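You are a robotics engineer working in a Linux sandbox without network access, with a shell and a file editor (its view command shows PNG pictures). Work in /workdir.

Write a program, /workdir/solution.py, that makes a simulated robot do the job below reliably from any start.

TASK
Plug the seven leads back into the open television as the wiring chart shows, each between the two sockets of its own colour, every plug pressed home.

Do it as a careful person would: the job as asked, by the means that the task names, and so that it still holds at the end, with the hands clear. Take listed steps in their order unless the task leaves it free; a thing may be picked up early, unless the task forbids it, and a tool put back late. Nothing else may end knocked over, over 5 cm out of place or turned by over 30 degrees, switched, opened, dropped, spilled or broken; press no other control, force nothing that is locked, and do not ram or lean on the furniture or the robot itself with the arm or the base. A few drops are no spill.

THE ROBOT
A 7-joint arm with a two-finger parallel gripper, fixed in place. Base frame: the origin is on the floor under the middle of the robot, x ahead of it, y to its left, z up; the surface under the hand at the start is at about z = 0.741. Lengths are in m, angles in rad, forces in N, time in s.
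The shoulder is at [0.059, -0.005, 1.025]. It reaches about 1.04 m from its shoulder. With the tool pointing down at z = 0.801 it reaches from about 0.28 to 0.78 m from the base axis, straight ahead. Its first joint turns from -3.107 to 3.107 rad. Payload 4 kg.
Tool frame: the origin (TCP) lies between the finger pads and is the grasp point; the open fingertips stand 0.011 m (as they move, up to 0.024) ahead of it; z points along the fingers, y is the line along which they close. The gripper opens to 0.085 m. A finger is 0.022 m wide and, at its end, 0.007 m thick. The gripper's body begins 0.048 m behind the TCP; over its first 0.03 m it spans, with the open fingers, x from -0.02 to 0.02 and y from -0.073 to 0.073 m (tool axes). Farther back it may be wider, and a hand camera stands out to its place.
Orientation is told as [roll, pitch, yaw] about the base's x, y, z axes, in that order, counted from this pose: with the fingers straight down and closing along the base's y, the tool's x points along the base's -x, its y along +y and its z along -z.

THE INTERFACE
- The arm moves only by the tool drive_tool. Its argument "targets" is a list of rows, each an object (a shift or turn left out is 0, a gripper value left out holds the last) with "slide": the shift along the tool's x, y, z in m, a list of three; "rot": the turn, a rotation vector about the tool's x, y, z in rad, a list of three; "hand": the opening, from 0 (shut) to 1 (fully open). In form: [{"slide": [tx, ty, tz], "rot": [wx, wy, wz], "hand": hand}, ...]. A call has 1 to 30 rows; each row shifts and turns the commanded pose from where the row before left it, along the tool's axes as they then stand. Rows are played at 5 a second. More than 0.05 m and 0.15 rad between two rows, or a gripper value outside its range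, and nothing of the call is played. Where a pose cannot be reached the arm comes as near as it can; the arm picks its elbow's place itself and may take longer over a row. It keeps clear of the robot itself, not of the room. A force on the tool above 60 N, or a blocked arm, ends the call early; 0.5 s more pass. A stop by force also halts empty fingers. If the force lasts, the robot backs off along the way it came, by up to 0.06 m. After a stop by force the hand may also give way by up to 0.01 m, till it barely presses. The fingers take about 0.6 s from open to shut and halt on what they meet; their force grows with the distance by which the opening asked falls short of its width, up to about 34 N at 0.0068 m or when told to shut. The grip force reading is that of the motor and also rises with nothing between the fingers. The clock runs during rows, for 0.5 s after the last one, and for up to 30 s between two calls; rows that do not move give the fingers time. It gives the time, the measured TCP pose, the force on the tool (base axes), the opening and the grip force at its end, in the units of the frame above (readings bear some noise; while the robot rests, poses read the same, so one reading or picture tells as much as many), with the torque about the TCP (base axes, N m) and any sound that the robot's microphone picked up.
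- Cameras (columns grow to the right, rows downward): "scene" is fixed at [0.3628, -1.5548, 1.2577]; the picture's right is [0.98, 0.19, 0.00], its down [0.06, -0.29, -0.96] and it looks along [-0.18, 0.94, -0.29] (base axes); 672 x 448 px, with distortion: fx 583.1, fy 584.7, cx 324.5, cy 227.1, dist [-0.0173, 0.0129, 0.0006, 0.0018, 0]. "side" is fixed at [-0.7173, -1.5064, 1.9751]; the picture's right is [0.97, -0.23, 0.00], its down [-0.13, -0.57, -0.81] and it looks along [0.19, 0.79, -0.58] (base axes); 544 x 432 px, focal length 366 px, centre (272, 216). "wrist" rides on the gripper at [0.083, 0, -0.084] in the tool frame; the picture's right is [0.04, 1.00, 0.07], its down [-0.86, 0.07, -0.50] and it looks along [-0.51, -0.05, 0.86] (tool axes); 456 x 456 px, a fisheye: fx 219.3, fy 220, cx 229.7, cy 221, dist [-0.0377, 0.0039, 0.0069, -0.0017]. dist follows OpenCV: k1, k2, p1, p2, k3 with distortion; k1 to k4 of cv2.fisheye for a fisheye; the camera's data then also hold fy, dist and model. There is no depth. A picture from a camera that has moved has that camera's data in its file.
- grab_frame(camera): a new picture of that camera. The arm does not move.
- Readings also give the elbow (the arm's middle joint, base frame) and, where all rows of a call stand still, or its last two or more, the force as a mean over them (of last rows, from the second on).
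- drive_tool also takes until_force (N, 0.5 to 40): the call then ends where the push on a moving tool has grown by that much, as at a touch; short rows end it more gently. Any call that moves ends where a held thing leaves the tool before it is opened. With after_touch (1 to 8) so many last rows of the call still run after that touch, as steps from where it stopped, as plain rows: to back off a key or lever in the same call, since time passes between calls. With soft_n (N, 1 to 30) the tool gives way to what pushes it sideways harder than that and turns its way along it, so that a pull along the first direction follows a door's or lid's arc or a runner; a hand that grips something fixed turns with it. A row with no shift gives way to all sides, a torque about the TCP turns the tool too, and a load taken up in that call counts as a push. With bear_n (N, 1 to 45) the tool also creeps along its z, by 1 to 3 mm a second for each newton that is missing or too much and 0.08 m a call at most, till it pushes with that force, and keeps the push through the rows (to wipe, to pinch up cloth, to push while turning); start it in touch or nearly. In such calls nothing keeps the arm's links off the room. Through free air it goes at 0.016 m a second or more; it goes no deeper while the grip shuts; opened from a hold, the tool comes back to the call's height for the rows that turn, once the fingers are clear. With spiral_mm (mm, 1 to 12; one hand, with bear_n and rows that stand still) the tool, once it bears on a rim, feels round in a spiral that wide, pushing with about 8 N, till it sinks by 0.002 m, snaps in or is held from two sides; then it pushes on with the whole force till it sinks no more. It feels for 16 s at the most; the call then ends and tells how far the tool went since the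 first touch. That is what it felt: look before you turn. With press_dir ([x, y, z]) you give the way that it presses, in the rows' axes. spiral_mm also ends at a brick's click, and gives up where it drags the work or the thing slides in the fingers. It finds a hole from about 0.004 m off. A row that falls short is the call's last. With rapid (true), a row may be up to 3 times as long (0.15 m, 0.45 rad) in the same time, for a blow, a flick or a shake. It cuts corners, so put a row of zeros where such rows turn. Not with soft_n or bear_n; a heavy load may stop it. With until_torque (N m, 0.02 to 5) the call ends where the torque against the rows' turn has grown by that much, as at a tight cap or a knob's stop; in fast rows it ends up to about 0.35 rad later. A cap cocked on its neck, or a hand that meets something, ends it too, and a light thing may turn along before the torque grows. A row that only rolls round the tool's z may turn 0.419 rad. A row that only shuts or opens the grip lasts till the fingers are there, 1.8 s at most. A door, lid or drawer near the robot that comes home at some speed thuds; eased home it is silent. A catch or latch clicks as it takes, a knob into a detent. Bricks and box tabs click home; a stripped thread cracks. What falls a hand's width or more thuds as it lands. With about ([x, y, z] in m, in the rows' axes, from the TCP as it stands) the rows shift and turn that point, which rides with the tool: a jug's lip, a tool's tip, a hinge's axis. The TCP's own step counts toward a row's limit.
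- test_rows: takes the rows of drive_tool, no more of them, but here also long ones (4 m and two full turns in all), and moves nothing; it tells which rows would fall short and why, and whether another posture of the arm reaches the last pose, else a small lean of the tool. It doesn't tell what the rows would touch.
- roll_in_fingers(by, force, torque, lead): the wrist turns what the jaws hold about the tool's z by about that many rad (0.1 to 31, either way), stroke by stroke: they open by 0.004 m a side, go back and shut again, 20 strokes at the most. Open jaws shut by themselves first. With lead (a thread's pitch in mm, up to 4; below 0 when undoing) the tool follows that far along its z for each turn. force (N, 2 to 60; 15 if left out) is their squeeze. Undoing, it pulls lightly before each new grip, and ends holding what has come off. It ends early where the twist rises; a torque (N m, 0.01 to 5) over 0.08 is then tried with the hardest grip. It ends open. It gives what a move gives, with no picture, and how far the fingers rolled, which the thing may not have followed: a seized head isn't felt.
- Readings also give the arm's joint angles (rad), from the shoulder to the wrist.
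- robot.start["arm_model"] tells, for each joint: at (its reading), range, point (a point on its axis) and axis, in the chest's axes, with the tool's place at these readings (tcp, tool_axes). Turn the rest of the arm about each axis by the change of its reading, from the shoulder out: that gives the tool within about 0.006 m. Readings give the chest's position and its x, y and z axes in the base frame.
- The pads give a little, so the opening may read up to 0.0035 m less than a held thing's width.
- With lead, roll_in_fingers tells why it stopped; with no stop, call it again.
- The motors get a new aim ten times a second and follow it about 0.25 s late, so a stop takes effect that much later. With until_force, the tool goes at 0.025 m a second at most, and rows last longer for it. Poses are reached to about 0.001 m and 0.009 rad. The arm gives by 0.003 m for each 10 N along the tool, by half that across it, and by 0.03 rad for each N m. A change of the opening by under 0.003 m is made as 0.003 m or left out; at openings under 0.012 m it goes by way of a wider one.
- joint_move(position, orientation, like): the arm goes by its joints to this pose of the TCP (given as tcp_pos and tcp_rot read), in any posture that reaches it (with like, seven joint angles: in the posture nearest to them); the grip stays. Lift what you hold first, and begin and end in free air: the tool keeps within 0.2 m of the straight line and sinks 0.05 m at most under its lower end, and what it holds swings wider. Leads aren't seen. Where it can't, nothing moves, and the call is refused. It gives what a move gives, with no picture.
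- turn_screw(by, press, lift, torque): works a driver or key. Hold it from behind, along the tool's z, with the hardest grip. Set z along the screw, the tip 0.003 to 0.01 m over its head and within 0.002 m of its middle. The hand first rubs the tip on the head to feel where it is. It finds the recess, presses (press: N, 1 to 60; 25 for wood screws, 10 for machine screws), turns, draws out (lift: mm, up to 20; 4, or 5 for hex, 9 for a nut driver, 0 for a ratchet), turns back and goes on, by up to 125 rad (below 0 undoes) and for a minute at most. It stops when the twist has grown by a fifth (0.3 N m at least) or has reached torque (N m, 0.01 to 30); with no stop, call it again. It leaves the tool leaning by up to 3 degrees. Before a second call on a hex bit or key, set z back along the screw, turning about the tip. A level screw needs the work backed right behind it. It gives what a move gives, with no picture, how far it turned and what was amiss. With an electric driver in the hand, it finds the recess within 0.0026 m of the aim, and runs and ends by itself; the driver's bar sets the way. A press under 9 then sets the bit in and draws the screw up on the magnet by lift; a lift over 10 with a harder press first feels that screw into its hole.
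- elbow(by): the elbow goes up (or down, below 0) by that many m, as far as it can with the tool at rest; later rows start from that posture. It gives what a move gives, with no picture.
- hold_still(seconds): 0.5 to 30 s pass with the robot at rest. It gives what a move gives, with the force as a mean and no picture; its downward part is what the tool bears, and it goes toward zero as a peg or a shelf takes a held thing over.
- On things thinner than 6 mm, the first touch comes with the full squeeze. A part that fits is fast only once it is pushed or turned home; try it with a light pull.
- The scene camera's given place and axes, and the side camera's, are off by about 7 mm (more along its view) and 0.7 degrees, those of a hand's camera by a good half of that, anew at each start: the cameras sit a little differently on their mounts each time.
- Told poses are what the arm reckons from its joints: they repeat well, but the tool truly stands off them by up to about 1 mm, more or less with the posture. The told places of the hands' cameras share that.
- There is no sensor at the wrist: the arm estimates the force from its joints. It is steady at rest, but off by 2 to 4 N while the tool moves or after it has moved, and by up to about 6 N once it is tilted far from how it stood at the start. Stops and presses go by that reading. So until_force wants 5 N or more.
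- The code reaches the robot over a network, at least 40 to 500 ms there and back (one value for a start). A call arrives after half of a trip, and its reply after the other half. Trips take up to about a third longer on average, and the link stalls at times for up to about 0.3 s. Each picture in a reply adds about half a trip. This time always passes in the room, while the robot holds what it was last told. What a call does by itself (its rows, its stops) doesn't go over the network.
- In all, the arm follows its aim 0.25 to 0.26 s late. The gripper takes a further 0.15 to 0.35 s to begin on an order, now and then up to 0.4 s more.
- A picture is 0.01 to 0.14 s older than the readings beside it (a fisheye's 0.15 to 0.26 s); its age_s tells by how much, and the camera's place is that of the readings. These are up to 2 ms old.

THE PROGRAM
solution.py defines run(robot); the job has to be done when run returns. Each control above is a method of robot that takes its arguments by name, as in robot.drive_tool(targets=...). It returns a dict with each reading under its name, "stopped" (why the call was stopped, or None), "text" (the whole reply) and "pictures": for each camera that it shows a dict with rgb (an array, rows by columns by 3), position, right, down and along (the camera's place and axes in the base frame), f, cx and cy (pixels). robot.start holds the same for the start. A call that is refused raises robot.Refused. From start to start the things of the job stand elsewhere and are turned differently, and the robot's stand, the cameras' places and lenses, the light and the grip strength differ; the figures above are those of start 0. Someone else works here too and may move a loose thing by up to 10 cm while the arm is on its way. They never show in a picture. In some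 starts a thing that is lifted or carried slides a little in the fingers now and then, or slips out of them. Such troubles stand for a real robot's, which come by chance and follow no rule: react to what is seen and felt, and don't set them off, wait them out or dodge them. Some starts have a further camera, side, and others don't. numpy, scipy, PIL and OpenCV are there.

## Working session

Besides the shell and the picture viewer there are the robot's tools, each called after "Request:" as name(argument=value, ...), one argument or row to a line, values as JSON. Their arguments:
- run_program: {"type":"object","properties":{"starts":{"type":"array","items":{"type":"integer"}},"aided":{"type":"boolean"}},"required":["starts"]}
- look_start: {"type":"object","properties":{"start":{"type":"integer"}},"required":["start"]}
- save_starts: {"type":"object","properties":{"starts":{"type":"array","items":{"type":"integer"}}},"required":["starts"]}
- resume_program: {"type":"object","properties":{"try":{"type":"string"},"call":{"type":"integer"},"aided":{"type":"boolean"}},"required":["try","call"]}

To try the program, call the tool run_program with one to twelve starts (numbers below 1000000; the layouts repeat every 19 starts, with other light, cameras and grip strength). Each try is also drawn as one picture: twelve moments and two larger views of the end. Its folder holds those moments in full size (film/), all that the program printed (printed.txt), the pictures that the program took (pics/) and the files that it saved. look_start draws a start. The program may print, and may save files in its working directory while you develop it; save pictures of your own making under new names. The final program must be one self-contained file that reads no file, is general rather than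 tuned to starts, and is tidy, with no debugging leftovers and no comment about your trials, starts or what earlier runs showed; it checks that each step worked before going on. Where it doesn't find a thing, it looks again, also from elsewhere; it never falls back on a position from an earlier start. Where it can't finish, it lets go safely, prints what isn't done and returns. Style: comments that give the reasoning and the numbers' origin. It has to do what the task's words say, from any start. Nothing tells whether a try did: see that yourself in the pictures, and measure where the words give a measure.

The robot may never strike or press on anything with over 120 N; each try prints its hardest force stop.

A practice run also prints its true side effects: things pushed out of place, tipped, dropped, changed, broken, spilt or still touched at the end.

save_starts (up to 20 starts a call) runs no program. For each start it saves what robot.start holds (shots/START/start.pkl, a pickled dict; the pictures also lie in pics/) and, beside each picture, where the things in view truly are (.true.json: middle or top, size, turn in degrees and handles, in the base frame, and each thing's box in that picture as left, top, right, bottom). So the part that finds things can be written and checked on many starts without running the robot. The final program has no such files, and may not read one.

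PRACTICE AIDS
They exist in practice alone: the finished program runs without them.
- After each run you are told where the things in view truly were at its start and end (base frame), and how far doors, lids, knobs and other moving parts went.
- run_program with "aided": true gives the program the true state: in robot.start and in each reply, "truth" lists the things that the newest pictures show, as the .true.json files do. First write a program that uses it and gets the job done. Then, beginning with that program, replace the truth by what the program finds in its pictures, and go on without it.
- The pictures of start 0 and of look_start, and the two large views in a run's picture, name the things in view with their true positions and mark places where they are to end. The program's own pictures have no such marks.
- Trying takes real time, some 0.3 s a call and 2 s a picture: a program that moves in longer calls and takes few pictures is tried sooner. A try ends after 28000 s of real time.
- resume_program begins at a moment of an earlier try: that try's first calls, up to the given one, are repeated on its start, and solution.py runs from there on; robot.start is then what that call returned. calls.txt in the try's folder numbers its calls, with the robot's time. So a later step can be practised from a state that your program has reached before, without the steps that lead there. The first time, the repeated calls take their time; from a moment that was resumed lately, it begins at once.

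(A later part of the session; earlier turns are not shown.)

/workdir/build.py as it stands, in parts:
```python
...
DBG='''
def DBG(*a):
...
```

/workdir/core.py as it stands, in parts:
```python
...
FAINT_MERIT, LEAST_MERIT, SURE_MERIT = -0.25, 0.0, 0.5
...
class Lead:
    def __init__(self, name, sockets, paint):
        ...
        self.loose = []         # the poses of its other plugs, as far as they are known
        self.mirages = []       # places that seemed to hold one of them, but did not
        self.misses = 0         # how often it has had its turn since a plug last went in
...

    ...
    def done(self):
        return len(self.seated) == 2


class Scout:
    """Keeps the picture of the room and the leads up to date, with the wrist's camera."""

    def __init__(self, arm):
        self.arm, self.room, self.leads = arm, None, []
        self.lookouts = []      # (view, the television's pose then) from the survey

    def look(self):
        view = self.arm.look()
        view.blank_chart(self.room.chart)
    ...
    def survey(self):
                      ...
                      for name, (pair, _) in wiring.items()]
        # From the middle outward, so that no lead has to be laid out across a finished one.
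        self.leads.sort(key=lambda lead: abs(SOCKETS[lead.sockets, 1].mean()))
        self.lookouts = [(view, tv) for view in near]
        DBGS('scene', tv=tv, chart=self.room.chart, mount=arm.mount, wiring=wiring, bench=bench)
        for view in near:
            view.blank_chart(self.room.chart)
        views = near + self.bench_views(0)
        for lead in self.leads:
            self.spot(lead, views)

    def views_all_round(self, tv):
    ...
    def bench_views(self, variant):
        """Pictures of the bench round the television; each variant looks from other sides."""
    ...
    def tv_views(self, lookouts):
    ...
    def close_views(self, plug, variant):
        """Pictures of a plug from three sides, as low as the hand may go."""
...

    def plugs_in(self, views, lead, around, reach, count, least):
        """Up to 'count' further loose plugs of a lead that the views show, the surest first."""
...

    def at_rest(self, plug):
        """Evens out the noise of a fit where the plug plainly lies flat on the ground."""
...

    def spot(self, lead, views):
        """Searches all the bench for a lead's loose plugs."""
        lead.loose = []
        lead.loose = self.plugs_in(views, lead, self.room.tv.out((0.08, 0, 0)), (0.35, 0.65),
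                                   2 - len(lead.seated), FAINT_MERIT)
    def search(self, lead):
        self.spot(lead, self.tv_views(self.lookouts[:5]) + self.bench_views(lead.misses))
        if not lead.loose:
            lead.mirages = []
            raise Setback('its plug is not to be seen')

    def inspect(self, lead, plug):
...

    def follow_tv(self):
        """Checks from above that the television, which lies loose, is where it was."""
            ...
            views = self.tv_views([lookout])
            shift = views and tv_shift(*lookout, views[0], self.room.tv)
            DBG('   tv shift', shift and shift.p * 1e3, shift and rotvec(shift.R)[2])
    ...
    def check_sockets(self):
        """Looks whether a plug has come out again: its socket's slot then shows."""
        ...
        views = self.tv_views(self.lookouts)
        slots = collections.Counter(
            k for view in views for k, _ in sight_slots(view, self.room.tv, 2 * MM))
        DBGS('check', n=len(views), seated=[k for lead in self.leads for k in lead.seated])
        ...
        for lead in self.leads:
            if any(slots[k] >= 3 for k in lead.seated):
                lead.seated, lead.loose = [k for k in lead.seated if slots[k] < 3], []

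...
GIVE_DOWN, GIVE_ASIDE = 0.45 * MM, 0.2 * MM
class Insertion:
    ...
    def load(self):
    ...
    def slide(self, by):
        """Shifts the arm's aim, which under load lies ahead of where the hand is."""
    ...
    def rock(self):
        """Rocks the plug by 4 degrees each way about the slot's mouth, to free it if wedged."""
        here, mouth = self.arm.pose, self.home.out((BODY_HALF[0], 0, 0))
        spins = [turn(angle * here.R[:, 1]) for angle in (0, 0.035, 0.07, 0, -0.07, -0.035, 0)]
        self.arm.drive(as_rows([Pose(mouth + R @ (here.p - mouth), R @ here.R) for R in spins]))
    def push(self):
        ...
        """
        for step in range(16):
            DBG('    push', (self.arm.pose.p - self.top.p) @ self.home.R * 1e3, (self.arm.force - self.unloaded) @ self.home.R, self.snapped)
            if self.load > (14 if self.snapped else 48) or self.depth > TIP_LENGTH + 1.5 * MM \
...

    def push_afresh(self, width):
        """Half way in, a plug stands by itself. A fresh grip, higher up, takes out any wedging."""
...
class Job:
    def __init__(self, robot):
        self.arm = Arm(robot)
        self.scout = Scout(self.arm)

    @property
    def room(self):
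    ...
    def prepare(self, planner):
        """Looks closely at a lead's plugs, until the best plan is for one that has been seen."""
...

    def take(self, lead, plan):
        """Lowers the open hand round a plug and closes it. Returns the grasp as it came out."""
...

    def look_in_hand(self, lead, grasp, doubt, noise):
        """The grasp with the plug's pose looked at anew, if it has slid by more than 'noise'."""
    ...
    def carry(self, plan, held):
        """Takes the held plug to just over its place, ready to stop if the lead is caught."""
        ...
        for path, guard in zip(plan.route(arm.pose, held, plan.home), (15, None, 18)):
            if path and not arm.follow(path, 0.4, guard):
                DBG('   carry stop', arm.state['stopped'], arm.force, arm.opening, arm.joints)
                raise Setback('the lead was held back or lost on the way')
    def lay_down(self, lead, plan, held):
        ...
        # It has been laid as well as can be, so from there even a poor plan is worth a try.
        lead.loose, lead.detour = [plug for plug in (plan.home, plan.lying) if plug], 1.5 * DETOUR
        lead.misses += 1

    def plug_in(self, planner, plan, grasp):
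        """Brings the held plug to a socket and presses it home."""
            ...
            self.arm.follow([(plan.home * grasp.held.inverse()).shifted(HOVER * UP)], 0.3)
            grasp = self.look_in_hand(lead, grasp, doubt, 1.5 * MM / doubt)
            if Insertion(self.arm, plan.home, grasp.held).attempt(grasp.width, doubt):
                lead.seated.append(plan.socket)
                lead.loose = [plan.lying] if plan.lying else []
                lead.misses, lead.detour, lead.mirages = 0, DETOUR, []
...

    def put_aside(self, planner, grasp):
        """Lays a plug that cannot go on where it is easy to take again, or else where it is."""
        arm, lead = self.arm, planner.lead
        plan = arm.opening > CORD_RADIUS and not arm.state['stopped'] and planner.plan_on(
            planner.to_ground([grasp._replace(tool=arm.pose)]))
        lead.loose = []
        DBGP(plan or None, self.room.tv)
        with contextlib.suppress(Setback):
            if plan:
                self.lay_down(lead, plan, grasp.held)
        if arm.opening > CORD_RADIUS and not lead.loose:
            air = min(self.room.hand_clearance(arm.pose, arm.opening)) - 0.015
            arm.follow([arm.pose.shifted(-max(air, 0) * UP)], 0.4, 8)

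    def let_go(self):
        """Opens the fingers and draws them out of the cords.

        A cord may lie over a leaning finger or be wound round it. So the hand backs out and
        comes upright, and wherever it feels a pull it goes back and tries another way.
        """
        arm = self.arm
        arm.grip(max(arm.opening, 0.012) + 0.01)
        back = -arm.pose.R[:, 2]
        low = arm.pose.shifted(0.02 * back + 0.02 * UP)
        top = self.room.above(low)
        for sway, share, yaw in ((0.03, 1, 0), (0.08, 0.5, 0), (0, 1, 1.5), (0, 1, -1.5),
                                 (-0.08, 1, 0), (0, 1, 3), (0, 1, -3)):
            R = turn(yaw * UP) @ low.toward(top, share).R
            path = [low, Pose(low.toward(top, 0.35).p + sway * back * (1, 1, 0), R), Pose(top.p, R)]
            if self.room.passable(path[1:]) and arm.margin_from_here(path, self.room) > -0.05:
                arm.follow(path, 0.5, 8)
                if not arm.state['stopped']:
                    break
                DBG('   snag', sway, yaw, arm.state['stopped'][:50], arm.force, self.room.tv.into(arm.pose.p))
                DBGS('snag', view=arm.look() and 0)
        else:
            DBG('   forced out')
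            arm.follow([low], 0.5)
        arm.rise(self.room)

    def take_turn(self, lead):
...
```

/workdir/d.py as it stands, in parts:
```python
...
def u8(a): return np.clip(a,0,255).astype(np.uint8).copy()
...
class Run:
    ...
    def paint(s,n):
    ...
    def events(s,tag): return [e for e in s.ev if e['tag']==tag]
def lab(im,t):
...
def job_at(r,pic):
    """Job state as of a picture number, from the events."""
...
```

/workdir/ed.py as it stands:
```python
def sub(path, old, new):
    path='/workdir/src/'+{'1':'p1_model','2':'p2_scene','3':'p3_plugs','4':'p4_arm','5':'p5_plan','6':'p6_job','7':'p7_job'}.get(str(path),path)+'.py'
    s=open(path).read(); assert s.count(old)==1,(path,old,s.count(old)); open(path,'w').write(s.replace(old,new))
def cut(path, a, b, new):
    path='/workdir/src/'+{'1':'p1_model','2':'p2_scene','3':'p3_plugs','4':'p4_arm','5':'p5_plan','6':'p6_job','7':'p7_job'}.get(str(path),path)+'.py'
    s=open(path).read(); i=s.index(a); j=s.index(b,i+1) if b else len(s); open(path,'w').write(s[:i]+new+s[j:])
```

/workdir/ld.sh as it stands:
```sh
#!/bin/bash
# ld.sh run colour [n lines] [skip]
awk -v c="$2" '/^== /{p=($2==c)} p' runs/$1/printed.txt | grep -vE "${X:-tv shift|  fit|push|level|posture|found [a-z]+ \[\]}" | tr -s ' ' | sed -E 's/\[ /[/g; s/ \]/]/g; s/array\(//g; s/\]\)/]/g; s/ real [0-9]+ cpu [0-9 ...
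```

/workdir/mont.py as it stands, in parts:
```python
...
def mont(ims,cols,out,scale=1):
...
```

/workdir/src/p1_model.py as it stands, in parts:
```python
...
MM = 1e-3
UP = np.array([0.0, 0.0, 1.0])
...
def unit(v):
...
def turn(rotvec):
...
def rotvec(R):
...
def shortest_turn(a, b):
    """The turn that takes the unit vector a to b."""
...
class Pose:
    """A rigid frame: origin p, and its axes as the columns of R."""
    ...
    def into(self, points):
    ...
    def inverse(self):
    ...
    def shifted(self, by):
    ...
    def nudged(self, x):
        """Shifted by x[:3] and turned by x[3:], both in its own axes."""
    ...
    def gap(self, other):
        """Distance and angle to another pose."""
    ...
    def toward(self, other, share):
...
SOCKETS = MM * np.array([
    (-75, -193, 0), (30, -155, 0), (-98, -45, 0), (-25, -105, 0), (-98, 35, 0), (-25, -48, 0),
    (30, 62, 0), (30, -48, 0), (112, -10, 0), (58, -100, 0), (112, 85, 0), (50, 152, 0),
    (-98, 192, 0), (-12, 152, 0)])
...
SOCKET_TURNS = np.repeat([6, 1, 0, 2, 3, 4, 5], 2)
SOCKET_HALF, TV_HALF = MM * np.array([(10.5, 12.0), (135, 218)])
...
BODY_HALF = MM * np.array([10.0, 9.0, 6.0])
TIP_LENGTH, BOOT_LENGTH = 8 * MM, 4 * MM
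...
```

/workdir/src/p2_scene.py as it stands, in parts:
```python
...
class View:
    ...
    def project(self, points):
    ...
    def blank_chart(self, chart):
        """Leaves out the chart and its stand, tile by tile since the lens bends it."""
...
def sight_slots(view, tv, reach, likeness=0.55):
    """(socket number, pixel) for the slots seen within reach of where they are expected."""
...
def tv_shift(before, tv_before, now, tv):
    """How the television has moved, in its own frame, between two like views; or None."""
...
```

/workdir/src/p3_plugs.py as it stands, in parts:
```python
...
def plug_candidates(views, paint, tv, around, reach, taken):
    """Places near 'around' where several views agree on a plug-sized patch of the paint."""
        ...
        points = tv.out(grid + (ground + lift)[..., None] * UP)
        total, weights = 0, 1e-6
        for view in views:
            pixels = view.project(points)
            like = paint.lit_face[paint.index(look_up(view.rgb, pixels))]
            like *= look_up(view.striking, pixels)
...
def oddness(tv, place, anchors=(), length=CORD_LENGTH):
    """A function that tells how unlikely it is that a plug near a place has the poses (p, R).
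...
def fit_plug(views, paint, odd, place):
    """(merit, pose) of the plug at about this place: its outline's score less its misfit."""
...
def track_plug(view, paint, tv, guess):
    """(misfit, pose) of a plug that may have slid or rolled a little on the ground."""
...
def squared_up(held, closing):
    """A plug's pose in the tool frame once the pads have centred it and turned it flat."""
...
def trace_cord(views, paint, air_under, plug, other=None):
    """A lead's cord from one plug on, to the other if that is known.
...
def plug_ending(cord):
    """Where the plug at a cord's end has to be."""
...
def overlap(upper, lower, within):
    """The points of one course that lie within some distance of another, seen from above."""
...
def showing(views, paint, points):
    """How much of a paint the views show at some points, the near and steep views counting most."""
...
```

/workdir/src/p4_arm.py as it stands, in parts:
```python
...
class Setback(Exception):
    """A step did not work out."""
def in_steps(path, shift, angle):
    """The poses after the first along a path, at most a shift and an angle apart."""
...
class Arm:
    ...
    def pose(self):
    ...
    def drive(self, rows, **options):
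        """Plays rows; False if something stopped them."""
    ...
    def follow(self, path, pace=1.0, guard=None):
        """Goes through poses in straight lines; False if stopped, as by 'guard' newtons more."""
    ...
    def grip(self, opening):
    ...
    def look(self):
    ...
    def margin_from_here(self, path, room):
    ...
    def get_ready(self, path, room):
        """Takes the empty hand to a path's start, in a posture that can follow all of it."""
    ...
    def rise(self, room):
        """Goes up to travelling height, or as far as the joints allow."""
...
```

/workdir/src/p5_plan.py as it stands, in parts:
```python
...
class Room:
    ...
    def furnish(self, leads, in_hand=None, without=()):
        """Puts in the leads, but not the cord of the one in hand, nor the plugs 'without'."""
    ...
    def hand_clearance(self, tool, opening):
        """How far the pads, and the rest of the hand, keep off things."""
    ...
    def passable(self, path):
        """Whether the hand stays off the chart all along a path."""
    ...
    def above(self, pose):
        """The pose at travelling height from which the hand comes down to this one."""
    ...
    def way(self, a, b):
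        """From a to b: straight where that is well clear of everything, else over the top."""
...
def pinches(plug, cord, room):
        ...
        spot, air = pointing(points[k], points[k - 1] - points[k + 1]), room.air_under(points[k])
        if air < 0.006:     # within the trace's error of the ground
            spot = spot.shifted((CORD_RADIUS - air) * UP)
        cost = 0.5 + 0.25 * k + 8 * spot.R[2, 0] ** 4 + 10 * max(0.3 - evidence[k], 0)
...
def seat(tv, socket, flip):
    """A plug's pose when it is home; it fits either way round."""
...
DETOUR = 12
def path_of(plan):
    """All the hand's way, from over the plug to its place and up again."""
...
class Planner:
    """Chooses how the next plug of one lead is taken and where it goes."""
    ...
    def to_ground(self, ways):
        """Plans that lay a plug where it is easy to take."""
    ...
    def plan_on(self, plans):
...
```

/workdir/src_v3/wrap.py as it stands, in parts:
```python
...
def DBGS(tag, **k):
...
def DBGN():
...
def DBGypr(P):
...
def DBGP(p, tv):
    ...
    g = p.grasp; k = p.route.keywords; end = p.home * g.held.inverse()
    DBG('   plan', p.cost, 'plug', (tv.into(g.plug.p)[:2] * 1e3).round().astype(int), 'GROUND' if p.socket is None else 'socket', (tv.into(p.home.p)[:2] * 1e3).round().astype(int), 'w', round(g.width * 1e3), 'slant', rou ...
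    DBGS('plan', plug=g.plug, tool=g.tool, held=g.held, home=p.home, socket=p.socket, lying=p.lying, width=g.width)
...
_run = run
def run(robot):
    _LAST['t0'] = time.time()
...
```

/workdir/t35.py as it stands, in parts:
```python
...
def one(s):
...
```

```bash
cd /workdir && cat > e2.py <<'E'
from ed import *
sub(5,"""        if air < 0.006:     # within the trace's error of the ground
""","""        if abs(air) < 0.006:        # within the trace's error of the ground
""")
sub(6,"""        self.mirages = []       # places""","""        self.cord = None        # its cord, if that has been traced
        self.hidden = False     # whether a loose plug is only inferred from that
        self.burdens = []       # places where other leads lie across it
        self.mirages = []       # places""")
sub(6,"places that seemed to hold one of them, but did not","places that seemed to hold one of its plugs, but did not")
sub(6,"""        return len(self.seated) == 2
""",'''        return len(self.seated) == 2

    @property
    def course(self):
        """All known points of it, from plug to plug."""
        return np.reshape([*(plug.p for plug in self.loose), *(self.cord.points if self.cord else [])],
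                          (-1, 3))

    def moved(self, loose=()):
        """Forgets how it lay. With no guess at its loose plugs, they will be searched for."""
        self.loose, self.cord, self.hidden, self.burdens = list(loose), None, False, []
''')
sub(6,"""from the survey

""","""from the survey
        self.overview = None    # the latest view of all the television

""")
sub(6,"""        # From the middle outward, so that no lead has to be laid out across a finished one.
        self.leads.sort(key=lambda lead: abs(SOCKETS[lead.sockets, 1].mean()))
        self.lookouts = [(view, tv) for view in near]
""","""        self.leads.sort(key=lambda lead: SOCKET_TURNS[lead.sockets].sum())
        self.lookouts, self.overview = [(view, tv) for view in near], near[0]
""")
sub(6,"""        views = near + self.bench_views(0)
        for lead in self.leads:
            self.spot(lead, views)
""","""        self.search(near)
""")
cut(6,"    def plugs_in(self","    def at_rest(",'''    def plug_near(self, views, lead, around, reach, least, hint=None):
        """The surest further loose plug of a lead that the views show, or None.

        Boards and sockets have the leads' colours too, so the 'hint' where its cord ends counts.
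        """
        tv, best = self.room.tv, None
        anchors = tv.out(SOCKETS[lead.seated])
        known = [*(anchors + 0.015 * UP), *(plug.p for plug in lead.loose), *lead.mirages]
        places = [place for place in plug_candidates(views, lead.paint, tv, around, reach, known)
                  if (np.linalg.norm(anchors - place, axis=1) < lead.paint.length + 0.03).all()]
        for place in places[:7] + ([hint.p] if hint else []):
            odd = oddness(tv, place, anchors, lead.paint.length)
            merit, plug = fit_plug(views, lead.paint, odd, place)
            if hint:
                merit += 0.15 if hint.gap(plug)[0] < 0.035 else -0.35
            is_socket = np.linalg.norm(tv.out(SOCKETS - 0.005 * UP) - plug.p, axis=1).min() < 0.013
            if merit > least and not is_socket and all(np.linalg.norm(plug.p - p) > 0.02 for p in known):
                least, best = merit, self.at_rest(plug)
            if least > SURE_MERIT:
                break
        DBG('   found', lead.name, least, best and (tv.into(best.p) * 1e3).round(), hint and (tv.into(hint.p) * 1e3).round())
        return best

''')
cut(6,"    def spot(self, lead, views):","    def follow_tv(",'''    def trace(self, lead, views):
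        """Traces a lead's cord from its known plugs; with only one known, says where the other is."""
        plugs = [seat(self.room.tv, k, 0) for k in lead.seated] + lead.loose[::-1]
        lead.cord = trace_cord(views, lead.paint, self.room.air_under_cord, *plugs) if plugs else None
        return plug_ending(lead.cord) if len(plugs) == 1 else None

    def spot(self, lead, views):
        """Searches all the bench for a lead's loose plugs and its cord."""
        middle = self.room.bench.out((0.08, 0, 0))
        for _ in range(2 - len(lead.seated)):
            hint = self.trace(lead, views)
            plug = self.plug_near(views, lead, middle, (0.35, 0.58), FAINT_MERIT, hint) or hint
            lead.loose += [plug] if plug else []
        self.trace(lead, views)

    def search(self, views=None):
        """Looks all round for the leads whose whereabouts are not known, if there are any."""
        lost = [lead for lead in self.leads if not lead.done and not lead.loose]
        if not lost:
            return
        views = views or self.tv_views(self.lookouts[:5])
        views = views + self.bench_views(max(lead.misses for lead in lost))
        for lead in lost:
            self.spot(lead, views)
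        free = [lead for lead in self.leads if lead.cord and not lead.seated]
        for lead in free:
            # Where two cords cross, the upper one shows.
            crossings = [(other, overlap(other.cord.points, lead.cord.points, 1.5 * MM))
                         for other in free if other is not lead]
            lead.burdens = [points.mean(0) for other, points in crossings if len(points) and showing(
                views, other.paint, points) > 0.5 * showing(views, lead.paint, points)]
        DBGS('search', n=len(views), leads={x.name: (list(x.seated), list(x.loose), x.cord and list(x.cord), list(x.burdens)) for x in self.leads})

    def stray(self):
        """A lead that lies loose on the television, where it would be tied in by others, or None."""
        for lead in self.leads:
            over_tv = (np.abs(self.room.tv.into(lead.course)[:, :2]) < TV_HALF - 0.01).all(1)
            if not lead.seated and lead.misses < 4 and over_tv.sum() > 2:
                return lead
        return None

    def inspect(self, lead, plug):
        """Finds a plug, and its neighbours, anew from close by, since they may have been moved."""
        lead.loose.remove(plug)
        views, traced_in = [], [self.overview]
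        for _ in range(2):
            views = self.close_views(plug, lead.misses)
            traced_in += views
            hint = self.trace(lead, traced_in) if lead.seated else None
            seen = self.plug_near(views, lead, plug.p, (0.11, 0.11), LEAST_MERIT, hint)
            DBGS('inspect', name=lead.name, n=len(views), guess=plug, found=[seen] if seen else [], seated=list(lead.seated), cord=lead.cord and list(lead.cord))
            DBG('   seen', lead.name, len(views), [(self.room.tv.into(q.p) * 1e3).round(1) for q in [plug, seen] if q], seen and DBGypr(self.room.tv.inverse() * seen), seen and DBGT(lead.name, seen))
            if not seen and not hint:
                lead.mirages.append(plug.p)
                lead.moved()
                raise Setback('its plug is not where it was expected')
            expected, plug = plug, seen or hint
            if plug.gap(expected)[0] < (0.09 if seen else 0.04):
                break
        lead.loose.append(plug)
        lead.hidden = not seen
        self.trace(lead, traced_in)
        for other in self.leads:
            for near in [q for q in other.loose if other is not lead and q.gap(plug)[0] < 0.07]:
                other.loose.remove(near)
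                other.loose.append(
                    self.plug_near(views, other, near.p, (0.06, 0.06), LEAST_MERIT) or near)
        return plug

''')
sub(6,"""            shift = views and tv_shift(""","""            self.overview = views[0] if views else self.overview
            shift = views and tv_shift(""")
sub(6,"""        slots = collections.Counter(
            k for view in views for k, _ in sight_slots(view, self.room.tv, 2 * MM))""","""        # An open slot matches its pattern by 0.8 or more, a seated plug's black boot by up to 0.68.
        slots = collections.Counter(
            k for view in views for k, _ in sight_slots(view, self.room.tv, 2 * MM, 0.75))""")
sub(6,"""            if any(slots[k] >= 3 for k in lead.seated):
                lead.seated, lead.loose = [k for k in lead.seated if slots[k] < 3], []""","""            if any(slots[k] >= 2 for k in lead.seated):
                lead.seated = [k for k in lead.seated if slots[k] < 2]
                lead.moved()""")
sub(3,"""        total, weights = 0, 1e-6
        for view in views:
            pixels = view.project(points)
            like = paint.lit_face""","""        total, weights = np.zeros(ground.shape), 1e-6
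        for view in views:
            pixels = view.project(points)
            like = paint.lit_face""")
# p7
sub(7,"Rocks the plug by 4 degrees","Rocks the plug by 5 degrees")
sub(7,"(0, 0.035, 0.07, 0, -0.07, -0.035, 0)","(0, 0.04, 0.085, 0, -0.085, -0.04, 0)")
cut(7,"        for step in range(16):\n            DBG('    push'","    def push_afresh(",'''        start, rocked = self.arm.pose.p, False
        for step in range(16):
            DBG('    push', (self.arm.pose.p - self.top.p) @ self.home.R * 1e3, (self.arm.force - self.unloaded) @ self.home.R, self.snapped)
            if self.load > (14 if self.snapped else 48) or self.depth > TIP_LENGTH + 1.5 * MM:
                break
            due = min(0.2 + 0.3 * step, 3) * MM
            if not self.snapped and (MM < self.depth < due and not rocked
                                     or self.load > 27 and self.depth > 2.5 * MM):
                self.rock()
                rocked = True
            if not self.snapped and self.depth < due:
                break
            # Giving way to the sideways force lets the slot centre the plug. Beyond the 1.5 mm
            # that its mouth can guide, that would only tip the plug in the fingers.
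            aside = np.clip(self.arm.force - self.unloaded + self.load * self.down, -8, 8)
            guided = np.linalg.norm(np.cross(self.arm.pose.p - start, self.down)) < 1.5 * MM
            if not self.slide(0.002 * self.down + 0.7 * guided * GIVE_ASIDE * aside):
                break
        return self.load

''')
sub(7,"""        self.scout = Scout(self.arm)
""","""        self.scout = Scout(self.arm)
        self.trail = []     # the hand's way since it last took hold of something
""")
sub(7,"""        if not lead.loose:
            self.scout.search(lead)
""","""        if not lead.loose:
            lead.mirages = []
            raise Setback('it is not to be seen')
""")
sub(7,"""                lead.loose = []
                raise Setback('there is no way""","""                lead.moved()
                raise Setback('there is no way""")
cut(7,"    def take(self, lead, plan):","    def look_in_hand(",'''    def lower_onto(self, lead, grasp):
        """Lowers the open hand round a plug, and returns where the plug then is.

        The hand's back may press on the cord and shift the plug, so it is watched on the way.
        """
        arm, plug, tool = self.arm, grasp.plug, grasp.tool
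        for height in (0.02, 0, 0, 0):
            arm.follow([tool.shifted(height * UP)], 0.3, 8)
            misfit, seen = track_plug(self.scout.look(), lead.paint, self.room.tv, plug)
            DBG('   near', height, misfit, (seen.p - plug.p) * 1e3, DBGypr(self.room.tv.inverse() * seen), bool(arm.state['stopped']), (arm.pose.p - tool.p) * 1e3, DBGT(lead.name, seen))
            DBGS('near', name=lead.name, guess=plug, plug=seen, h=height, seated=list(lead.seated))
            if misfit > 0.8:
                raise Setback('its plug went out of sight')
            plug = seen
            spin = turn(rotvec(shortest_turn(grasp.plug.R[:, 0], plug.R[:, 0])) * UP)
            tool = Pose(plug.p + spin @ (grasp.tool.p - grasp.plug.p), spin @ grasp.tool.R)
            tool.p[2] = grasp.tool.p[2]
            if height:
                arm.follow([tool.shifted(height * UP)], 0.3)
            elif np.all(np.array(arm.pose.gap(tool)) < (2 * MM, 0.12)):
                break
        return plug

    def take(self, lead, grasp):
        """Takes hold of a plug or its cord. Returns the grasp as it came out."""
        arm = self.arm
        if grasp.tail:
            # A cord on the ground is only caught by fingertips that bear on the ground.
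            arm.follow([grasp.tool.shifted(-0.002 * UP)], 0.3, 8)
        else:
            plug = self.lower_onto(lead, grasp)
            grasp = grasp._replace(plug=plug, held=arm.pose.inverse() * plug)
        arm.grip(0)
        DBG('   width', arm.opening, 'wanted', grasp.width, arm.force)
        DBGS('took', view=grasp.tail and arm.look() and 0)
        if not arm.holds:
            raise Setback('the fingers closed on nothing')
        self.trail = [arm.pose]
        return grasp._replace(tool=arm.pose)

    def firm_up(self, lead, grasp):
        """Makes sure that the pads lie flat on a pair of faces, and looks how the plug sits."""
        widths = 2 * BODY_HALF[1:]
        if np.abs(self.arm.opening - widths).min() > MM:
            self.arm.drive([{}] * 10)       # a skewed plug may need a moment to turn flat
        off = np.abs(self.arm.opening - widths)
        if off.min() > 1.5 * MM:
            raise Setback('the pads did not close flat on its plug')
        grasp = grasp._replace(held=squared_up(grasp.held, 1 + off.argmin()), width=widths[off.argmin()])
        return self.look_in_hand(lead, grasp, 1, 0)

''')
sub(7,"""            if path and not arm.follow(path, 0.4, guard):
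""","""            self.trail += in_steps([arm.pose] + path, 0.02, 0.06)
            if path and not arm.follow(path, 0.4, guard):
""")
sub(7,"""        lead.loose, lead.detour = [plug for plug in (plan.home, plan.lying) if plug], 1.5 * DETOUR
        lead.misses += 1
""","""        lead.misses, lead.detour = lead.misses + 1, 1.5 * DETOUR
        lead.moved(filter(None, (plan.home.nudged([plan.grasp.tail, 0, 0, 0, 0, 0]), plan.lying)))
""")
sub(7,"""        lead.loose = []
        self.carry(plan, grasp.held)""","""        lead.moved()
        self.carry(plan, grasp.held)""")
sub(7,"lead.loose = [plan.lying] if plan.lying else []","lead.moved([plan.lying] if plan.lying else [])")
sub(7,"grasp = self.look_in_hand(lead, grasp, doubt, 1.5 * MM / doubt)","""# Seen from the cord's side, a plug stands out poorly against its socket.
            noise = 1.5 * MM if grasp.held.R[0, 0] > 0 else 3 * MM
            grasp = self.look_in_hand(lead, grasp, doubt, noise / doubt)""")
cut(7,"    def put_aside(self","def run(robot)",'''    def put_aside(self, planner, grasp):
        """Lays a plug that cannot go on where it is easy to take again, or else where it was."""
        arm, lead = self.arm, planner.lead
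        plan = arm.holds and not arm.state['stopped'] and planner.plan_on(
            planner.to_ground([grasp._replace(tool=arm.pose)]))
        lead.moved()
        DBGP(plan or None, self.room.tv)
        with contextlib.suppress(Setback):
            if plan:
                self.lay_down(lead, plan, grasp.held)
        if arm.holds and not lead.loose:
            reached = np.argmin([np.dot(pose.gap(arm.pose), (1, 0.2)) for pose in self.trail])
            arm.follow([pose.shifted(0.01 * UP) for pose in self.trail[reached::-1]], 0.4, 30)
            if arm.pose.gap(self.trail[0])[0] < 0.02:
                arm.follow(self.trail[:1], 0.3, 6)

    def let_go(self):
        """Opens the fingers and draws them out of the cords.

        A cord may lie over a leaning finger or be wound round it. So the hand backs out along its
        lean and comes upright, and wherever it feels a pull it goes back and tries another way.
        """
        arm, room = self.arm, self.room
        arm.grip(max(arm.opening, 0.012) + 0.01)
        across = unit(np.cross(UP, arm.pose.R[:, 1]))
        away = np.clip(-3 * arm.pose.R[:, 2] @ across, -1, 1) * across
        for out, up in ((0.03, 0.01), (0.03, 0.022), (0.02, 0.03), (0.01, 0.035)):
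            low = arm.pose.shifted(out * away + up * UP)
            if min(room.hand_clearance(low, arm.opening)) > 0.004 and arm.margin_from_here([low], room) > 0:
                break
        arm.follow([low], 0.5, 10)
        low, top = arm.pose, room.above(arm.pose)
        ways = ((0.02, 1, 0), (0.08, 0.3, 0), (0, 1, 1.5), (0, 1, -1.5), (-0.08, 1, 0), (0, 1, 3), (0, 1, -3))
        for (opening, guard), (sway, share, yaw) in itertools.product(((None, 8), (0.045, 12)), ways):
            R = turn(yaw * UP) @ low.toward(top, share).R
            path = [Pose(low.toward(top, 0.35).p + sway * away, R), Pose(top.p, R)]
            if room.passable(path) and arm.margin_from_here(path, room) > -0.05:
                if opening:
                    arm.grip(opening)
                arm.follow(path, 0.5, guard)
                if not arm.state['stopped']:
                    break
                DBG('   snag', sway, yaw, arm.state['stopped'][:50], arm.force, self.room.tv.into(arm.pose.p))
                DBGS('snag', view=arm.look() and 0)
                arm.follow([low], 0.5)
        arm.rise(room)

    def take_turn(self, planner):
        """Takes one loose plug of a lead to its socket, or to a better place to take it from."""
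        lead, leads = planner.lead, self.scout.leads
        plan = self.prepare(planner)
        DBGP(plan, self.room.tv)
        DBGS('state', tv=self.room.tv, leads={x.name: (list(x.seated), list(x.loose), x.misses) for x in self.scout.leads}, cords={x.name: x.cord and list(x.cord) for x in self.scout.leads})
        # If taking it from here fails, laying it elsewhere becomes the better bet.
        lead.detour *= 0.7
        self.arm.grip(plan.grasp.opening)
        self.room.furnish(leads)
        if not self.arm.get_ready(path_of(plan), self.room):
            raise Setback('the arm did not get over its plug')
        self.room.furnish(leads, lead, lead.loose)
        touching = [other for other in leads if other is not lead and np.linalg.norm(
            lead.course[:, None] - other.course, axis=-1).min(initial=1) < 0.015]
        grasp = None
        try:
            grasp = self.take(lead, plan.grasp)
            lead.loose.remove(plan.grasp.plug)
            if plan.socket is None:
                self.lay_down(lead, plan, grasp.held)
            else:
                grasp = self.firm_up(lead, grasp)
                self.plug_in(planner, plan, grasp)
        except Setback:
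            if grasp:
                self.put_aside(planner, grasp)
            raise
        finally:
            self.let_go()
            for other in touching:
                other.moved()

    def wire_lead(self, wanted):
        """Works on a lead for up to ten turns, clearing the television of stray leads first."""
        for _ in range(10):
            if wanted.done:
                break
            DBG('==', wanted.name, len(wanted.seated), 't', self.arm.state['time_s'], DBGN())
            self.scout.follow_tv()
            self.scout.search()
            lead = self.scout.stray() or wanted
            try:
                self.take_turn(Planner(self.arm, self.room, self.scout.leads, lead, lead is not wanted))
            except Setback as setback:
                print(f'{lead.name} lead: {setback}')
                lead.misses += 1
            if 'pop' in self.arm.sounds:
                self.arm.sounds = ''
                self.scout.check_sockets()

    def wire(self):
        """Gives each lead its turns, then checks all sockets; three times round at the most."""
        for _ in range(3):
            for lead in self.scout.leads:
                self.wire_lead(lead)
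            self.scout.check_sockets()
            if all(lead.done for lead in self.scout.leads):
                break


''')
E
python3 e2.py && sed -i "s/'g', g.cost, 'lean'/'g', g.cost, 'tail', g.tail, 'lean'/" src/wrap.py && python3 build.py && cat t28.py t35.py src/x1.py
```

```text
# smoke test with an ideal fake arm, pictures faked by the nearest logged one
from d import *
import core
r=Run('011_start3'); job,L=job_at(r,12); arm=job.arm; sc=job.scout
class F:
    class Refused(Exception): pass
    def __init__(s): s.st=dict(arm.state); s.start=r.L['start']; s.cmd=arm.pose; s.floor=None
    def put(s,P):
        q=np.array(s.st['joint angles'])[None]
        for _ in range(3): q,_=arm.kinematics.step(q,P)
        s.cmd=P; p=P.p.copy(); f=[0,0,0]; h=''
        if s.floor is not None and p[2]<s.floor[2]:
            d=s.floor[2]-p[2]; ins=np.linalg.norm((p-s.floor)[:2])<0.001; k=min(0.3*d,0.008) if ins else 0
            if k>0.004: k=0.008; h='snap'
            p[2]=s.floor[2]-k; f=[0,0,(d-k)*2200]
        s.st=dict(s.st,tcp_pos=p,tcp_rot=tool_rpy(P.R),stopped=None,ft_force=f,heard=h); s.st['joint angles']=q[0]
    def drive_tool(s,targets,**k):
        assert 1<=len(targets)<=30
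        for t in targets:
            assert np.linalg.norm(t.get('slide',0))<=0.05 and np.linalg.norm(t.get('rot',0))<=0.15
            s.put(s.cmd.nudged([*t.get('slide',(0,0,0)),*t.get('rot',(0,0,0))]))
            if 'hand' in t: s.st['grip_width']=max(t['hand']*0.085,0.018); s.floor=None
        return s.st
    def joint_move(s,position,orientation,like):
        s.st['joint angles']=like; s.put(Pose(position,tool_axes(orientation))); return s.st
arm.robot=F(); arm.state=arm.robot.st
v=r.view(3); Arm.look=lambda s:v
for l,x in zip(sorted(sc.leads,key=lambda lead: abs(SOCKETS[lead.sockets, 1].mean())),pickle.load(open('v/loose3.pkl','rb'))): l.loose=x
sc.lookouts=[(r.view(i),r.tv) for i in range(1,8)]
core.tv_shift=lambda *a:None; core.track_plug=lambda v,p,tv,g:(0.1,g); core.fit_held=lambda v,p,h,d:h; core.sight_slots=lambda *a:[]
real=Scout.plugs_in; l=L['red']; l.paint=r.paint('red'); sc.spot(l,[r.view(i) for i in range(1,12)])
Scout.plugs_in=lambda s,views,lead,around,*a:[Pose(around,s.g.R)]
cv=Scout.close_views
def f(s,plug,k): s.g=plug; return cv(s,plug,k)
Scout.close_views=f
ii=Insertion.__init__
def g(s,*a): ii(s,*a); arm.robot.floor=s.top.p+(0.0015,0,0)
Insertion.__init__=g; core._LAST['t0']=0
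sc.leads=sc.leads[:2]; job.wire()
from d import *
# offline planner: t35.py "[starts]" "order"
def one(s):
    r=Run(f'012_start{s}'); job,L=job_at(r,1); sc=job.scout; sp=pickle.load(open(f'v/sp{s}.pkl','rb')); out=f'{s}:'
    if tilted(r.tv): sc.level_tv()
    for l in sc.leads: l.loose=sp[l.name]; l.paint=r.paint(l.name)
    tot=0
    for n in sys.argv[2].split():
        l=L[n]; out+=f' |{n[:2]}'
        for i in range(2):
            p=Planner(job.arm,sc.room,sc.leads,l).plan(detours=False)
            if p is None: out+=' NONE'; l.seated,l.loose=list(l.sockets),[]; tot+=15; break
            h=p.grasp.held; z=-(p.home*h.inverse()).R[:,2]@r.tv.R; tot+=p.cost*i
            out+=f" {p.socket}{'+' if z[0]>0 else '-'}{'c' if h.R[0,0]<0 else ''}:{p.cost:.0f}"+(f'@{r.tv.into(p.lying.p)[0]*100:.0f}' if p.lying else '')
            l.seated.append(p.socket); l.loose=[p.lying] if p.lying else []
    return out,tot
from multiprocessing import Pool
res=Pool(2).map(one,eval(sys.argv[1]))
for o,_ in res: print(o)
print(sum(t for _,t in res))

def _run(robot):
    arm=Arm(robot); H=arm.pose; cmd=[np.zeros(3)]
    def go(*ps,**k):
        rows=[]
        for p in ps:
            p=np.array(p,float); rows.append({'slide':(H.R.T@(p-cmd[0])*MM).tolist()}); cmd[0]=p
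        arm.drive(rows,**k); m=(arm.pose.p-H.p)*1e3
        return m
    def say(t): DBG(t,cmd[0],(arm.pose.p-H.p)*1e3,arm.force,arm.state.get('mean force',''),arm.state.get('heard') or '')
    arm.look()
    go((0.2,1.5,0),(0.2,1.5,-5),(0.2,1.5,-7),(0.2,1.5,-9)); say('down'); print(arm.state['text'][:400])
    arm.look()
    for v in np.arange(0.8,-4.5,-0.7): go((0.2,v,-9)); say('sweep')
    go((0.2,-1.2,-9)); say('back'); arm.look()
    for u in (1.2,2.2,3.2,0.2,-1.8,-2.8,0.2): go((u,-1.2,-9)); say('u')
    go((0.2,-1.2,-7)); say('up')
    for z in np.arange(-8,-28,-1.0):
        go((0.2,-1.2,z)); say('push')
```

```bash
cd /workdir && export OMP_NUM_THREADS=1 OPENBLAS_NUM_THREADS=1 && python3 - <<'E'
from ed import *
sub(6,"""            plug = self.plug_near(views, lead, middle, (0.35, 0.58), FAINT_MERIT, hint) or hint
            lead.loose += [plug] if plug else []
""","""            plug = self.plug_near(views, lead, middle, (0.35, 0.58), FAINT_MERIT, hint)
            if plug or lead.seated:
                lead.loose.append(plug or hint)
""")
E
python3 build.py; cat >> d.py <<'E'
def draw_cord(im,v,pts,sc=1,col=(255,0,255)):
    for q in v.project(np.array(pts)): cv2.circle(im,tuple(((q+0.5)*sc-0.5).round().astype(int)),1,col,-1)
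def surveyed(r):
    job,L=job_at(r,1); sc=job.scout; n=r.ev[0]['pic']
    m=min(e['pic']-e.get('n',0) for e in r.events('inspect'))
    vs=[r.view(i) for i in range(1,min(n+5,m))]
    for v in vs: v.blank_chart(r.chart)
    for l in sc.leads: l.paint=r.paint(l.name)
    sc.leads.sort(key=lambda lead: SOCKET_TURNS[lead.sockets].sum())
    sc.bench_views=lambda k:[]; sc.search(vs); sc.overview=vs[0]
    return job,L,vs
E
cat > t40.py <<'E'
from d import *
import io
def one(s):
    o=io.StringIO()
    with contextlib.redirect_stdout(o):
        r=Run(f'012_start{s}'); t=time.time(); job,L,vs=surveyed(r); sc=job.scout
    merits=[float(l.split()[2]) for l in o.getvalue().splitlines() if 'found' in l]
    out=f'{s} t {time.time()-t:.0f} min merit {min(merits):.2f} stray {sc.stray() and sc.stray().name} '+' '.join(f'{l.name[:2]}:{len(l.loose)},{l.cord.evidence.mean():.2f}'+''.join(f' B{(r.tv.into(b)[:2]*1e3).round()}' for b in l.burdens) for l in sc.leads)
    pickle.dump({l.name:(l.loose,l.cord,l.burdens) for l in sc.leads},open(f'v/sq{s}.pkl','wb'))
    return out
from multiprocessing import Pool
for o in Pool(2).map(one,(8,9,10,11,19,20,21,22,23,24,25,26)): print(o)
E
time python3 t40.py
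```

```text
8 t 48 min merit 0.74 stray None gr:2,0.58 ye:2,0.65 re:2,0.54 bl:2,0.45 pi:2,0.59 br:2,0.55 wh:2,0.75
9 t 58 min merit 0.49 stray None gr:2,0.53 ye:2,0.39 re:2,0.41 bl:2,0.48 pi:2,0.53 br:2,0.53 wh:2,0.72
10 t 52 min merit 0.61 stray None gr:2,0.58 ye:2,0.65 re:2,0.44 bl:2,0.61 pi:2,0.55 br:2,0.58 wh:2,0.68 B[ 101. -273.]
11 t 41 min merit 0.72 stray None gr:2,0.50 ye:2,0.53 re:2,0.48 B[-101.  354.] bl:2,0.39 pi:2,0.49 B[-102.  354.] br:2,0.49 wh:2,0.74
19 t 43 min merit 0.65 stray None gr:2,0.62 ye:2,0.52 re:2,0.48 bl:2,0.52 pi:2,0.50 br:2,0.56 wh:2,0.65
20 t 55 min merit 0.53 stray None gr:2,0.67 ye:2,0.66 re:2,0.45 bl:2,0.46 B[  -5. -338.] pi:2,0.58 br:2,0.55 wh:2,0.63
21 t 57 min merit 0.65 stray None gr:2,0.52 ye:2,0.67 re:2,0.58 bl:2,0.56 pi:2,0.62 br:2,0.61 wh:2,0.71
22 t 53 min merit 0.51 stray None gr:2,0.40 ye:2,0.60 re:2,0.40 B[ 29. 277.] bl:2,0.39 B[  49. -311.] pi:2,0.58 br:2,0.42 wh:2,0.70
23 t 61 min merit 0.46 stray brown gr:2,0.58 ye:2,0.61 re:2,0.54 bl:2,0.49 pi:2,0.61 br:2,0.23 wh:2,0.68
24 t 54 min merit 0.52 stray None gr:2,0.63 ye:2,0.57 re:2,0.39 bl:2,0.51 pi:2,0.57 br:2,0.55 wh:2,0.74
25 t 53 min merit 0.48 stray None gr:2,0.43 ye:2,0.56 re:2,0.41 B[124. 348.] bl:2,0.53 pi:2,0.54 br:2,0.51 wh:2,0.70
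26 t 56 min merit 0.46 stray None gr:2,0.21 ye:2,0.28 re:2,0.23 bl:2,0.35 pi:2,0.40 br:2,0.28 wh:2,0.53
real	5m26.292s
user	10m26.373s
sys	0m2.951s
```

```bash
cd /workdir && export OMP_NUM_THREADS=1 OPENBLAS_NUM_THREADS=1 && grep -E "found (red|brown)" runs/012_start22/printed.txt | head -3; X='fit|push|level|feel|near|found|shift' bash ld.sh 012_start22 red 8 | cut -c1-220;  X='fit|push|level|feel|near|found' bash ld.sh 012_start23 brown 22 | cut -c1-220; cat > t41.py <<'E'
from d import *
r=Run('012_start23'); S=pickle.load(open('v/sq23.pkl','rb')); lo,cord,_=S['brown']
print([(r.tv.into(q.p)*1e3).round() for q in lo],[DBGypr(r.tv.inverse()*q) for q in lo], r.tv.R[2], r.tv.p)
e=[e for e in r.events('inspect') if e['name']=='brown'][:2]
ims=[]
for i in [3,4]+[x['pic']-k for x in e for k in (0,1)]:
    v=r.view(i); c=v.project(r.tv.out((0.12,0.21,-0.04))).astype(int); im=cv2.resize(u8(v.rgb),None,fx=1.5,fy=1.5); draw_cord(im,v,cord.points,1.5)
    im=np.pad(im,((170,170),(170,170),(0,0))); c=(c*1.5).astype(int); ims.append(lab(im[c[1]:c[1]+340,c[0]:c[0]+340],str(i)))
mont(ims,3,'v/m.png')
E
python3 t41.py
```

```text
   found red [(0.67, [-83, 298, -35]), (0.63, [173, 258, -35])]
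   found brown [(0.6, [225, 315, -35]), (0.73, [-14, 269, -34])]
   found red [(0.72, [-83, 298, -35])]
== red 0 t 352 pic 28 call 149
 posture -0.0076 31
 refused [0.18 0.02 -0.71 2.07 0.02 1.06 -1.15]
 refused [0.44 0.01 -0.46 2.07 0.01 1.06 -1.14]
 seen red 3 [[-83. 298 -34] [-83 298 -34]] [[171 0 0]] ['T [-0.7 0.1 0.6] tilt 90']
 plan 4.18 plug [-83 298] socket [30 -48] w 18 slant 27 g 1.95 lean [0.5 -0.] lying [5 -248] yaw -2.97 orbit None
 posture -0.0505 15
 width 0.0181 wanted 0.018 [-0.4 -0.9 3.3]
== brown 0 t 1189 pic 93 call 569
 tv shift [-0.31 -0.15 0.] -0.0011
 seen brown 3 [[-2.8 267 -38] [-2.6 267 -38]] [[146 0 0]] ['T [-0.2 0.7 0.2] tilt 90']
 plan -1.77 plug [-3 267] GROUND [148 458] w 12 slant -90 g 0.0 lean [-0. 0.] lying [135 210] yaw -1.04 orbit None
 width 0.0181 wanted 0.012 [-1.2 -0.5 0.7]
== brown 0 t 1252 pic 99 call 596
 tv shift [128 1103 0.] 0.11
 tv shift [-0.25 -0.03 0.] -0.0014
 seen brown 3 [[173 329 -32] [172. 318 -33]] [[76 8 0]] ['T [-0.8 -0.7 0.6] tilt 81']
 plan 3.03 plug [172 319] socket [-12 152] w 18 slant 30 g 1.58 lean [0.5 0.] lying [-57 312] yaw -1.32 orbit None
 width 0.0181 wanted 0.018 [-2. -1.6 0.1]
 held [0.11 -0. -0.02] [0. -0.42 0.] 0.0181 T [-0.8 -0.5 0.6] tilt 81
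 carry stop stopped in row 6: the force on the tool changed by as much as was asked; the commanded pose now lies on the row's line as far along as the tool got [-4.1 -2.7
 plan none
brown lead: the lead was held back or lost on the way
== brown 0 t 1314 pic 107 call 628
 tv shift [-0.14 -0.18 0.] -0.002
 posture 0.064 10
 posture 0.0104 29
 seen brown 3 [[159 313 -31] [159 313 -29]] [[97 28 7]] ['T [-0.4 0.7 -0.2] tilt 61']
 plan 1.13 plug [160 314] socket [-12 152] w 18 slant 18 g 0.47 lean [-0.3 0.] lying [33 312] yaw 1.54 orbit None
 width 0.0181 wanted 0.018 [-1.2 0.8 0.4]
[array([202., 135., -37.]), array([ -3., 264., -38.])] [array([-32,   0,   0]), array([151,   8,   1])] [-0.003   0.0082  1.    ] [ 0.4601 -0.2061  0.7914]Traceback (most recent call last):
  File "/workdir/t41.py", line 8, in <module>
    im=np.pad(im,((170,170),(170,170),(0,0))); c=(c*1.5).astype(int); ims.append(lab(im[c[1]:c[1]+340,c[0]:c[0]+340],str(i)))
                                                                                 ~~~^^^^^^^^^^^^^^^^^^^^^^^^^^^^^^^^^^^^^^^^
  File "/workdir/d.py", line 50, in lab
    im=u8(im); cv2.putText(im,t,(2,12),cv2.FONT_HERSHEY_SIMPLEX,0.45,(255,255,255),1,cv2.LINE_AA); return im
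               ~~~~~~~~~~~^^^^^^^^^^^^^^^^^^^^^^^^^^^^^^^^^^^^^^^^^^^^^^^^^^^^^^^^^^^^^^^^^^^^^^^
cv2.error: OpenCV(4.12.0) :-1: error: (-5:Bad argument) in function 'putText'
> Overload resolution failed:
>  - Layout of the output array img is incompatible with cv::Mat
>  - Expected Ptr<cv::UMat> for argument 'img'
```

View /workdir/v/m.png

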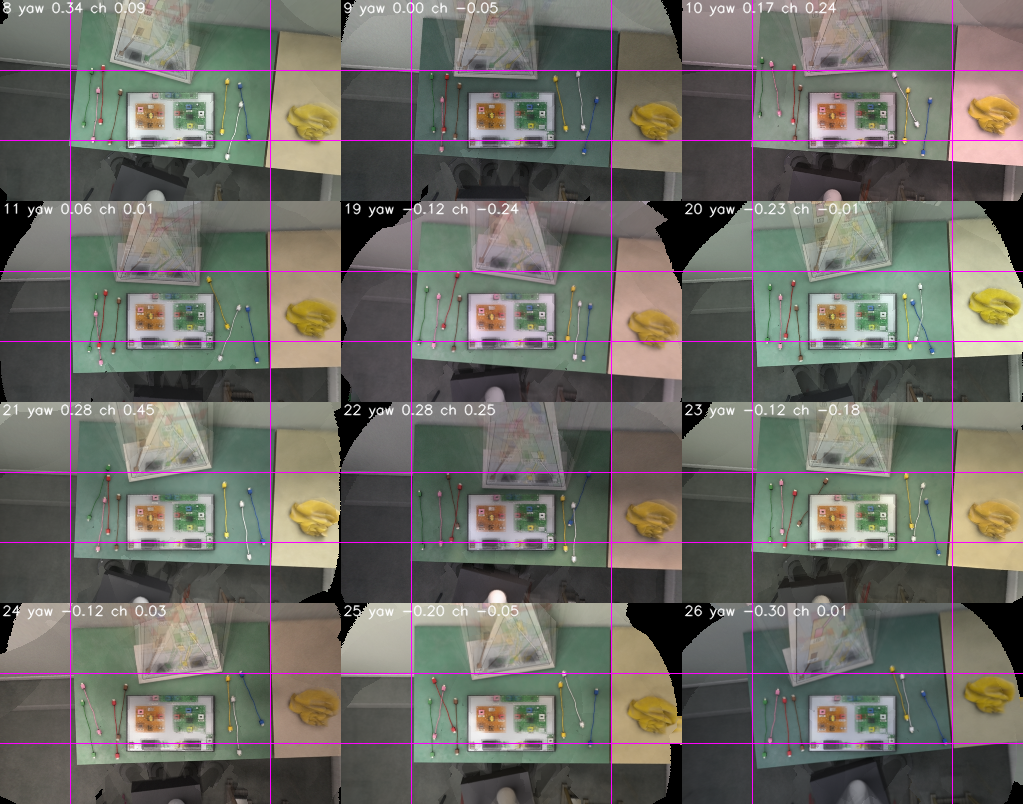

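```bash
cd /workdir && export OMP_NUM_THREADS=1 OPENBLAS_NUM_THREADS=1 && sed -i 's/c=v.project(r.tv.out((0.12,0.21,-0.04))).astype(int)/c=np.clip(v.project(r.tv.out((0.12,0.21,-0.04))),60,400).astype(int)/' t41.py && python3 t41.py; sed -n 585,612p runs/012_start23/calls.txt | cut -c1-150; python3 - <<'E'
from d import *
r=Run('012_start23')
for i,c in enumerate(r.L['calls'][584:598],585): print(i,c[0],c[1],(r.tv.into(c[2]['tcp_pos'])*1e3).round() if 'tcp_pos' in c[2] else '',c[2].get('ft_force'),c[2].get('grip_width'))
E
```

```text
[array([202., 135., -37.]), array([ -3., 264., -38.])] [array([-32,   0,   0]), array([151,   8,   1])] [-0.003   0.0082  1.    ] [ 0.4601 -0.2061  0.7914]
585 1219.7 s drive_tool
586 1219.9 s grab_frame
587 1221.2 s drive_tool
588 1222.7 s drive_tool
589 1223.7 s drive_tool
590 1223.9 s grab_frame
591 1225.9 s drive_tool
592 1237.1 s drive_tool
593 1239.0 s drive_tool
594 1241.4 s drive_tool
595 1251.0 s drive_tool
596 1252.0 s drive_tool
597 1256.1 s drive_tool
598 1257.0 s drive_tool
599 1257.3 s grab_frame
600 1259.0 s drive_tool
601 1259.9 s drive_tool
602 1260.2 s grab_frame
603 1265.9 s drive_tool
604 1266.9 s drive_tool
605 1267.1 s grab_frame
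606 1268.8 s drive_tool
607 1269.8 s drive_tool
608 1270.0 s grab_frame
609 1271.8 s drive_tool
610 1272.7 s drive_tool
611 1273.0 s grab_frame
612 1277.9 s drive_tool
585 drive_tool {'targets': 1} [ -3. 268.   2.] [-1.6, -0.1, 1.1] 0.034
586 grab_frame {'camera': 'wrist'}  None None
587 drive_tool {'targets': 1} [ -3. 268.   1.] [-0.9, 0.4, 1.0] 0.034
588 drive_tool {'targets': 2, 'until_force': 8} [ -2. 268. -18.] [-1.6, -0.8, 0.9] 0.034
589 drive_tool {'targets': 1} [ -2. 268. -18.] [-1.7, -0.7, 1.0] 0.034
590 grab_frame {'camera': 'wrist'}  None None
591 drive_tool {'targets': 2} [ -2. 268. -18.] [-1.2, -0.5, 0.7] 0.0181
592 drive_tool {'targets': 22, 'until_force': 18} [146. 450.  -2.] [-6.4, -11.4, -3.3] 0.0181
593 drive_tool {'targets': 2, 'until_force': 6} [148. 450. -16.] [-3.4, -6.1, -0.3] 0.0181
594 drive_tool {'targets': 2} [147. 449. -16.] [-1.1, -1.9, 0.5] 0.028
595 drive_tool {'targets': 14, 'until_force': 8} [147. 454. 203.] [-1.9, -1.2, -0.9] 0.028
596 drive_tool {'targets': 1} [147. 454. 203.] [-1.8, -1.2, -0.9] 0.028
597 drive_tool {'targets': 15} [-82.  29. 213.] [-1.5, -1.9, -0.9] 0.028
598 drive_tool {'targets': 1} [-81.  29. 213.] [-1.7, -1.9, -1.0] 0.028
```

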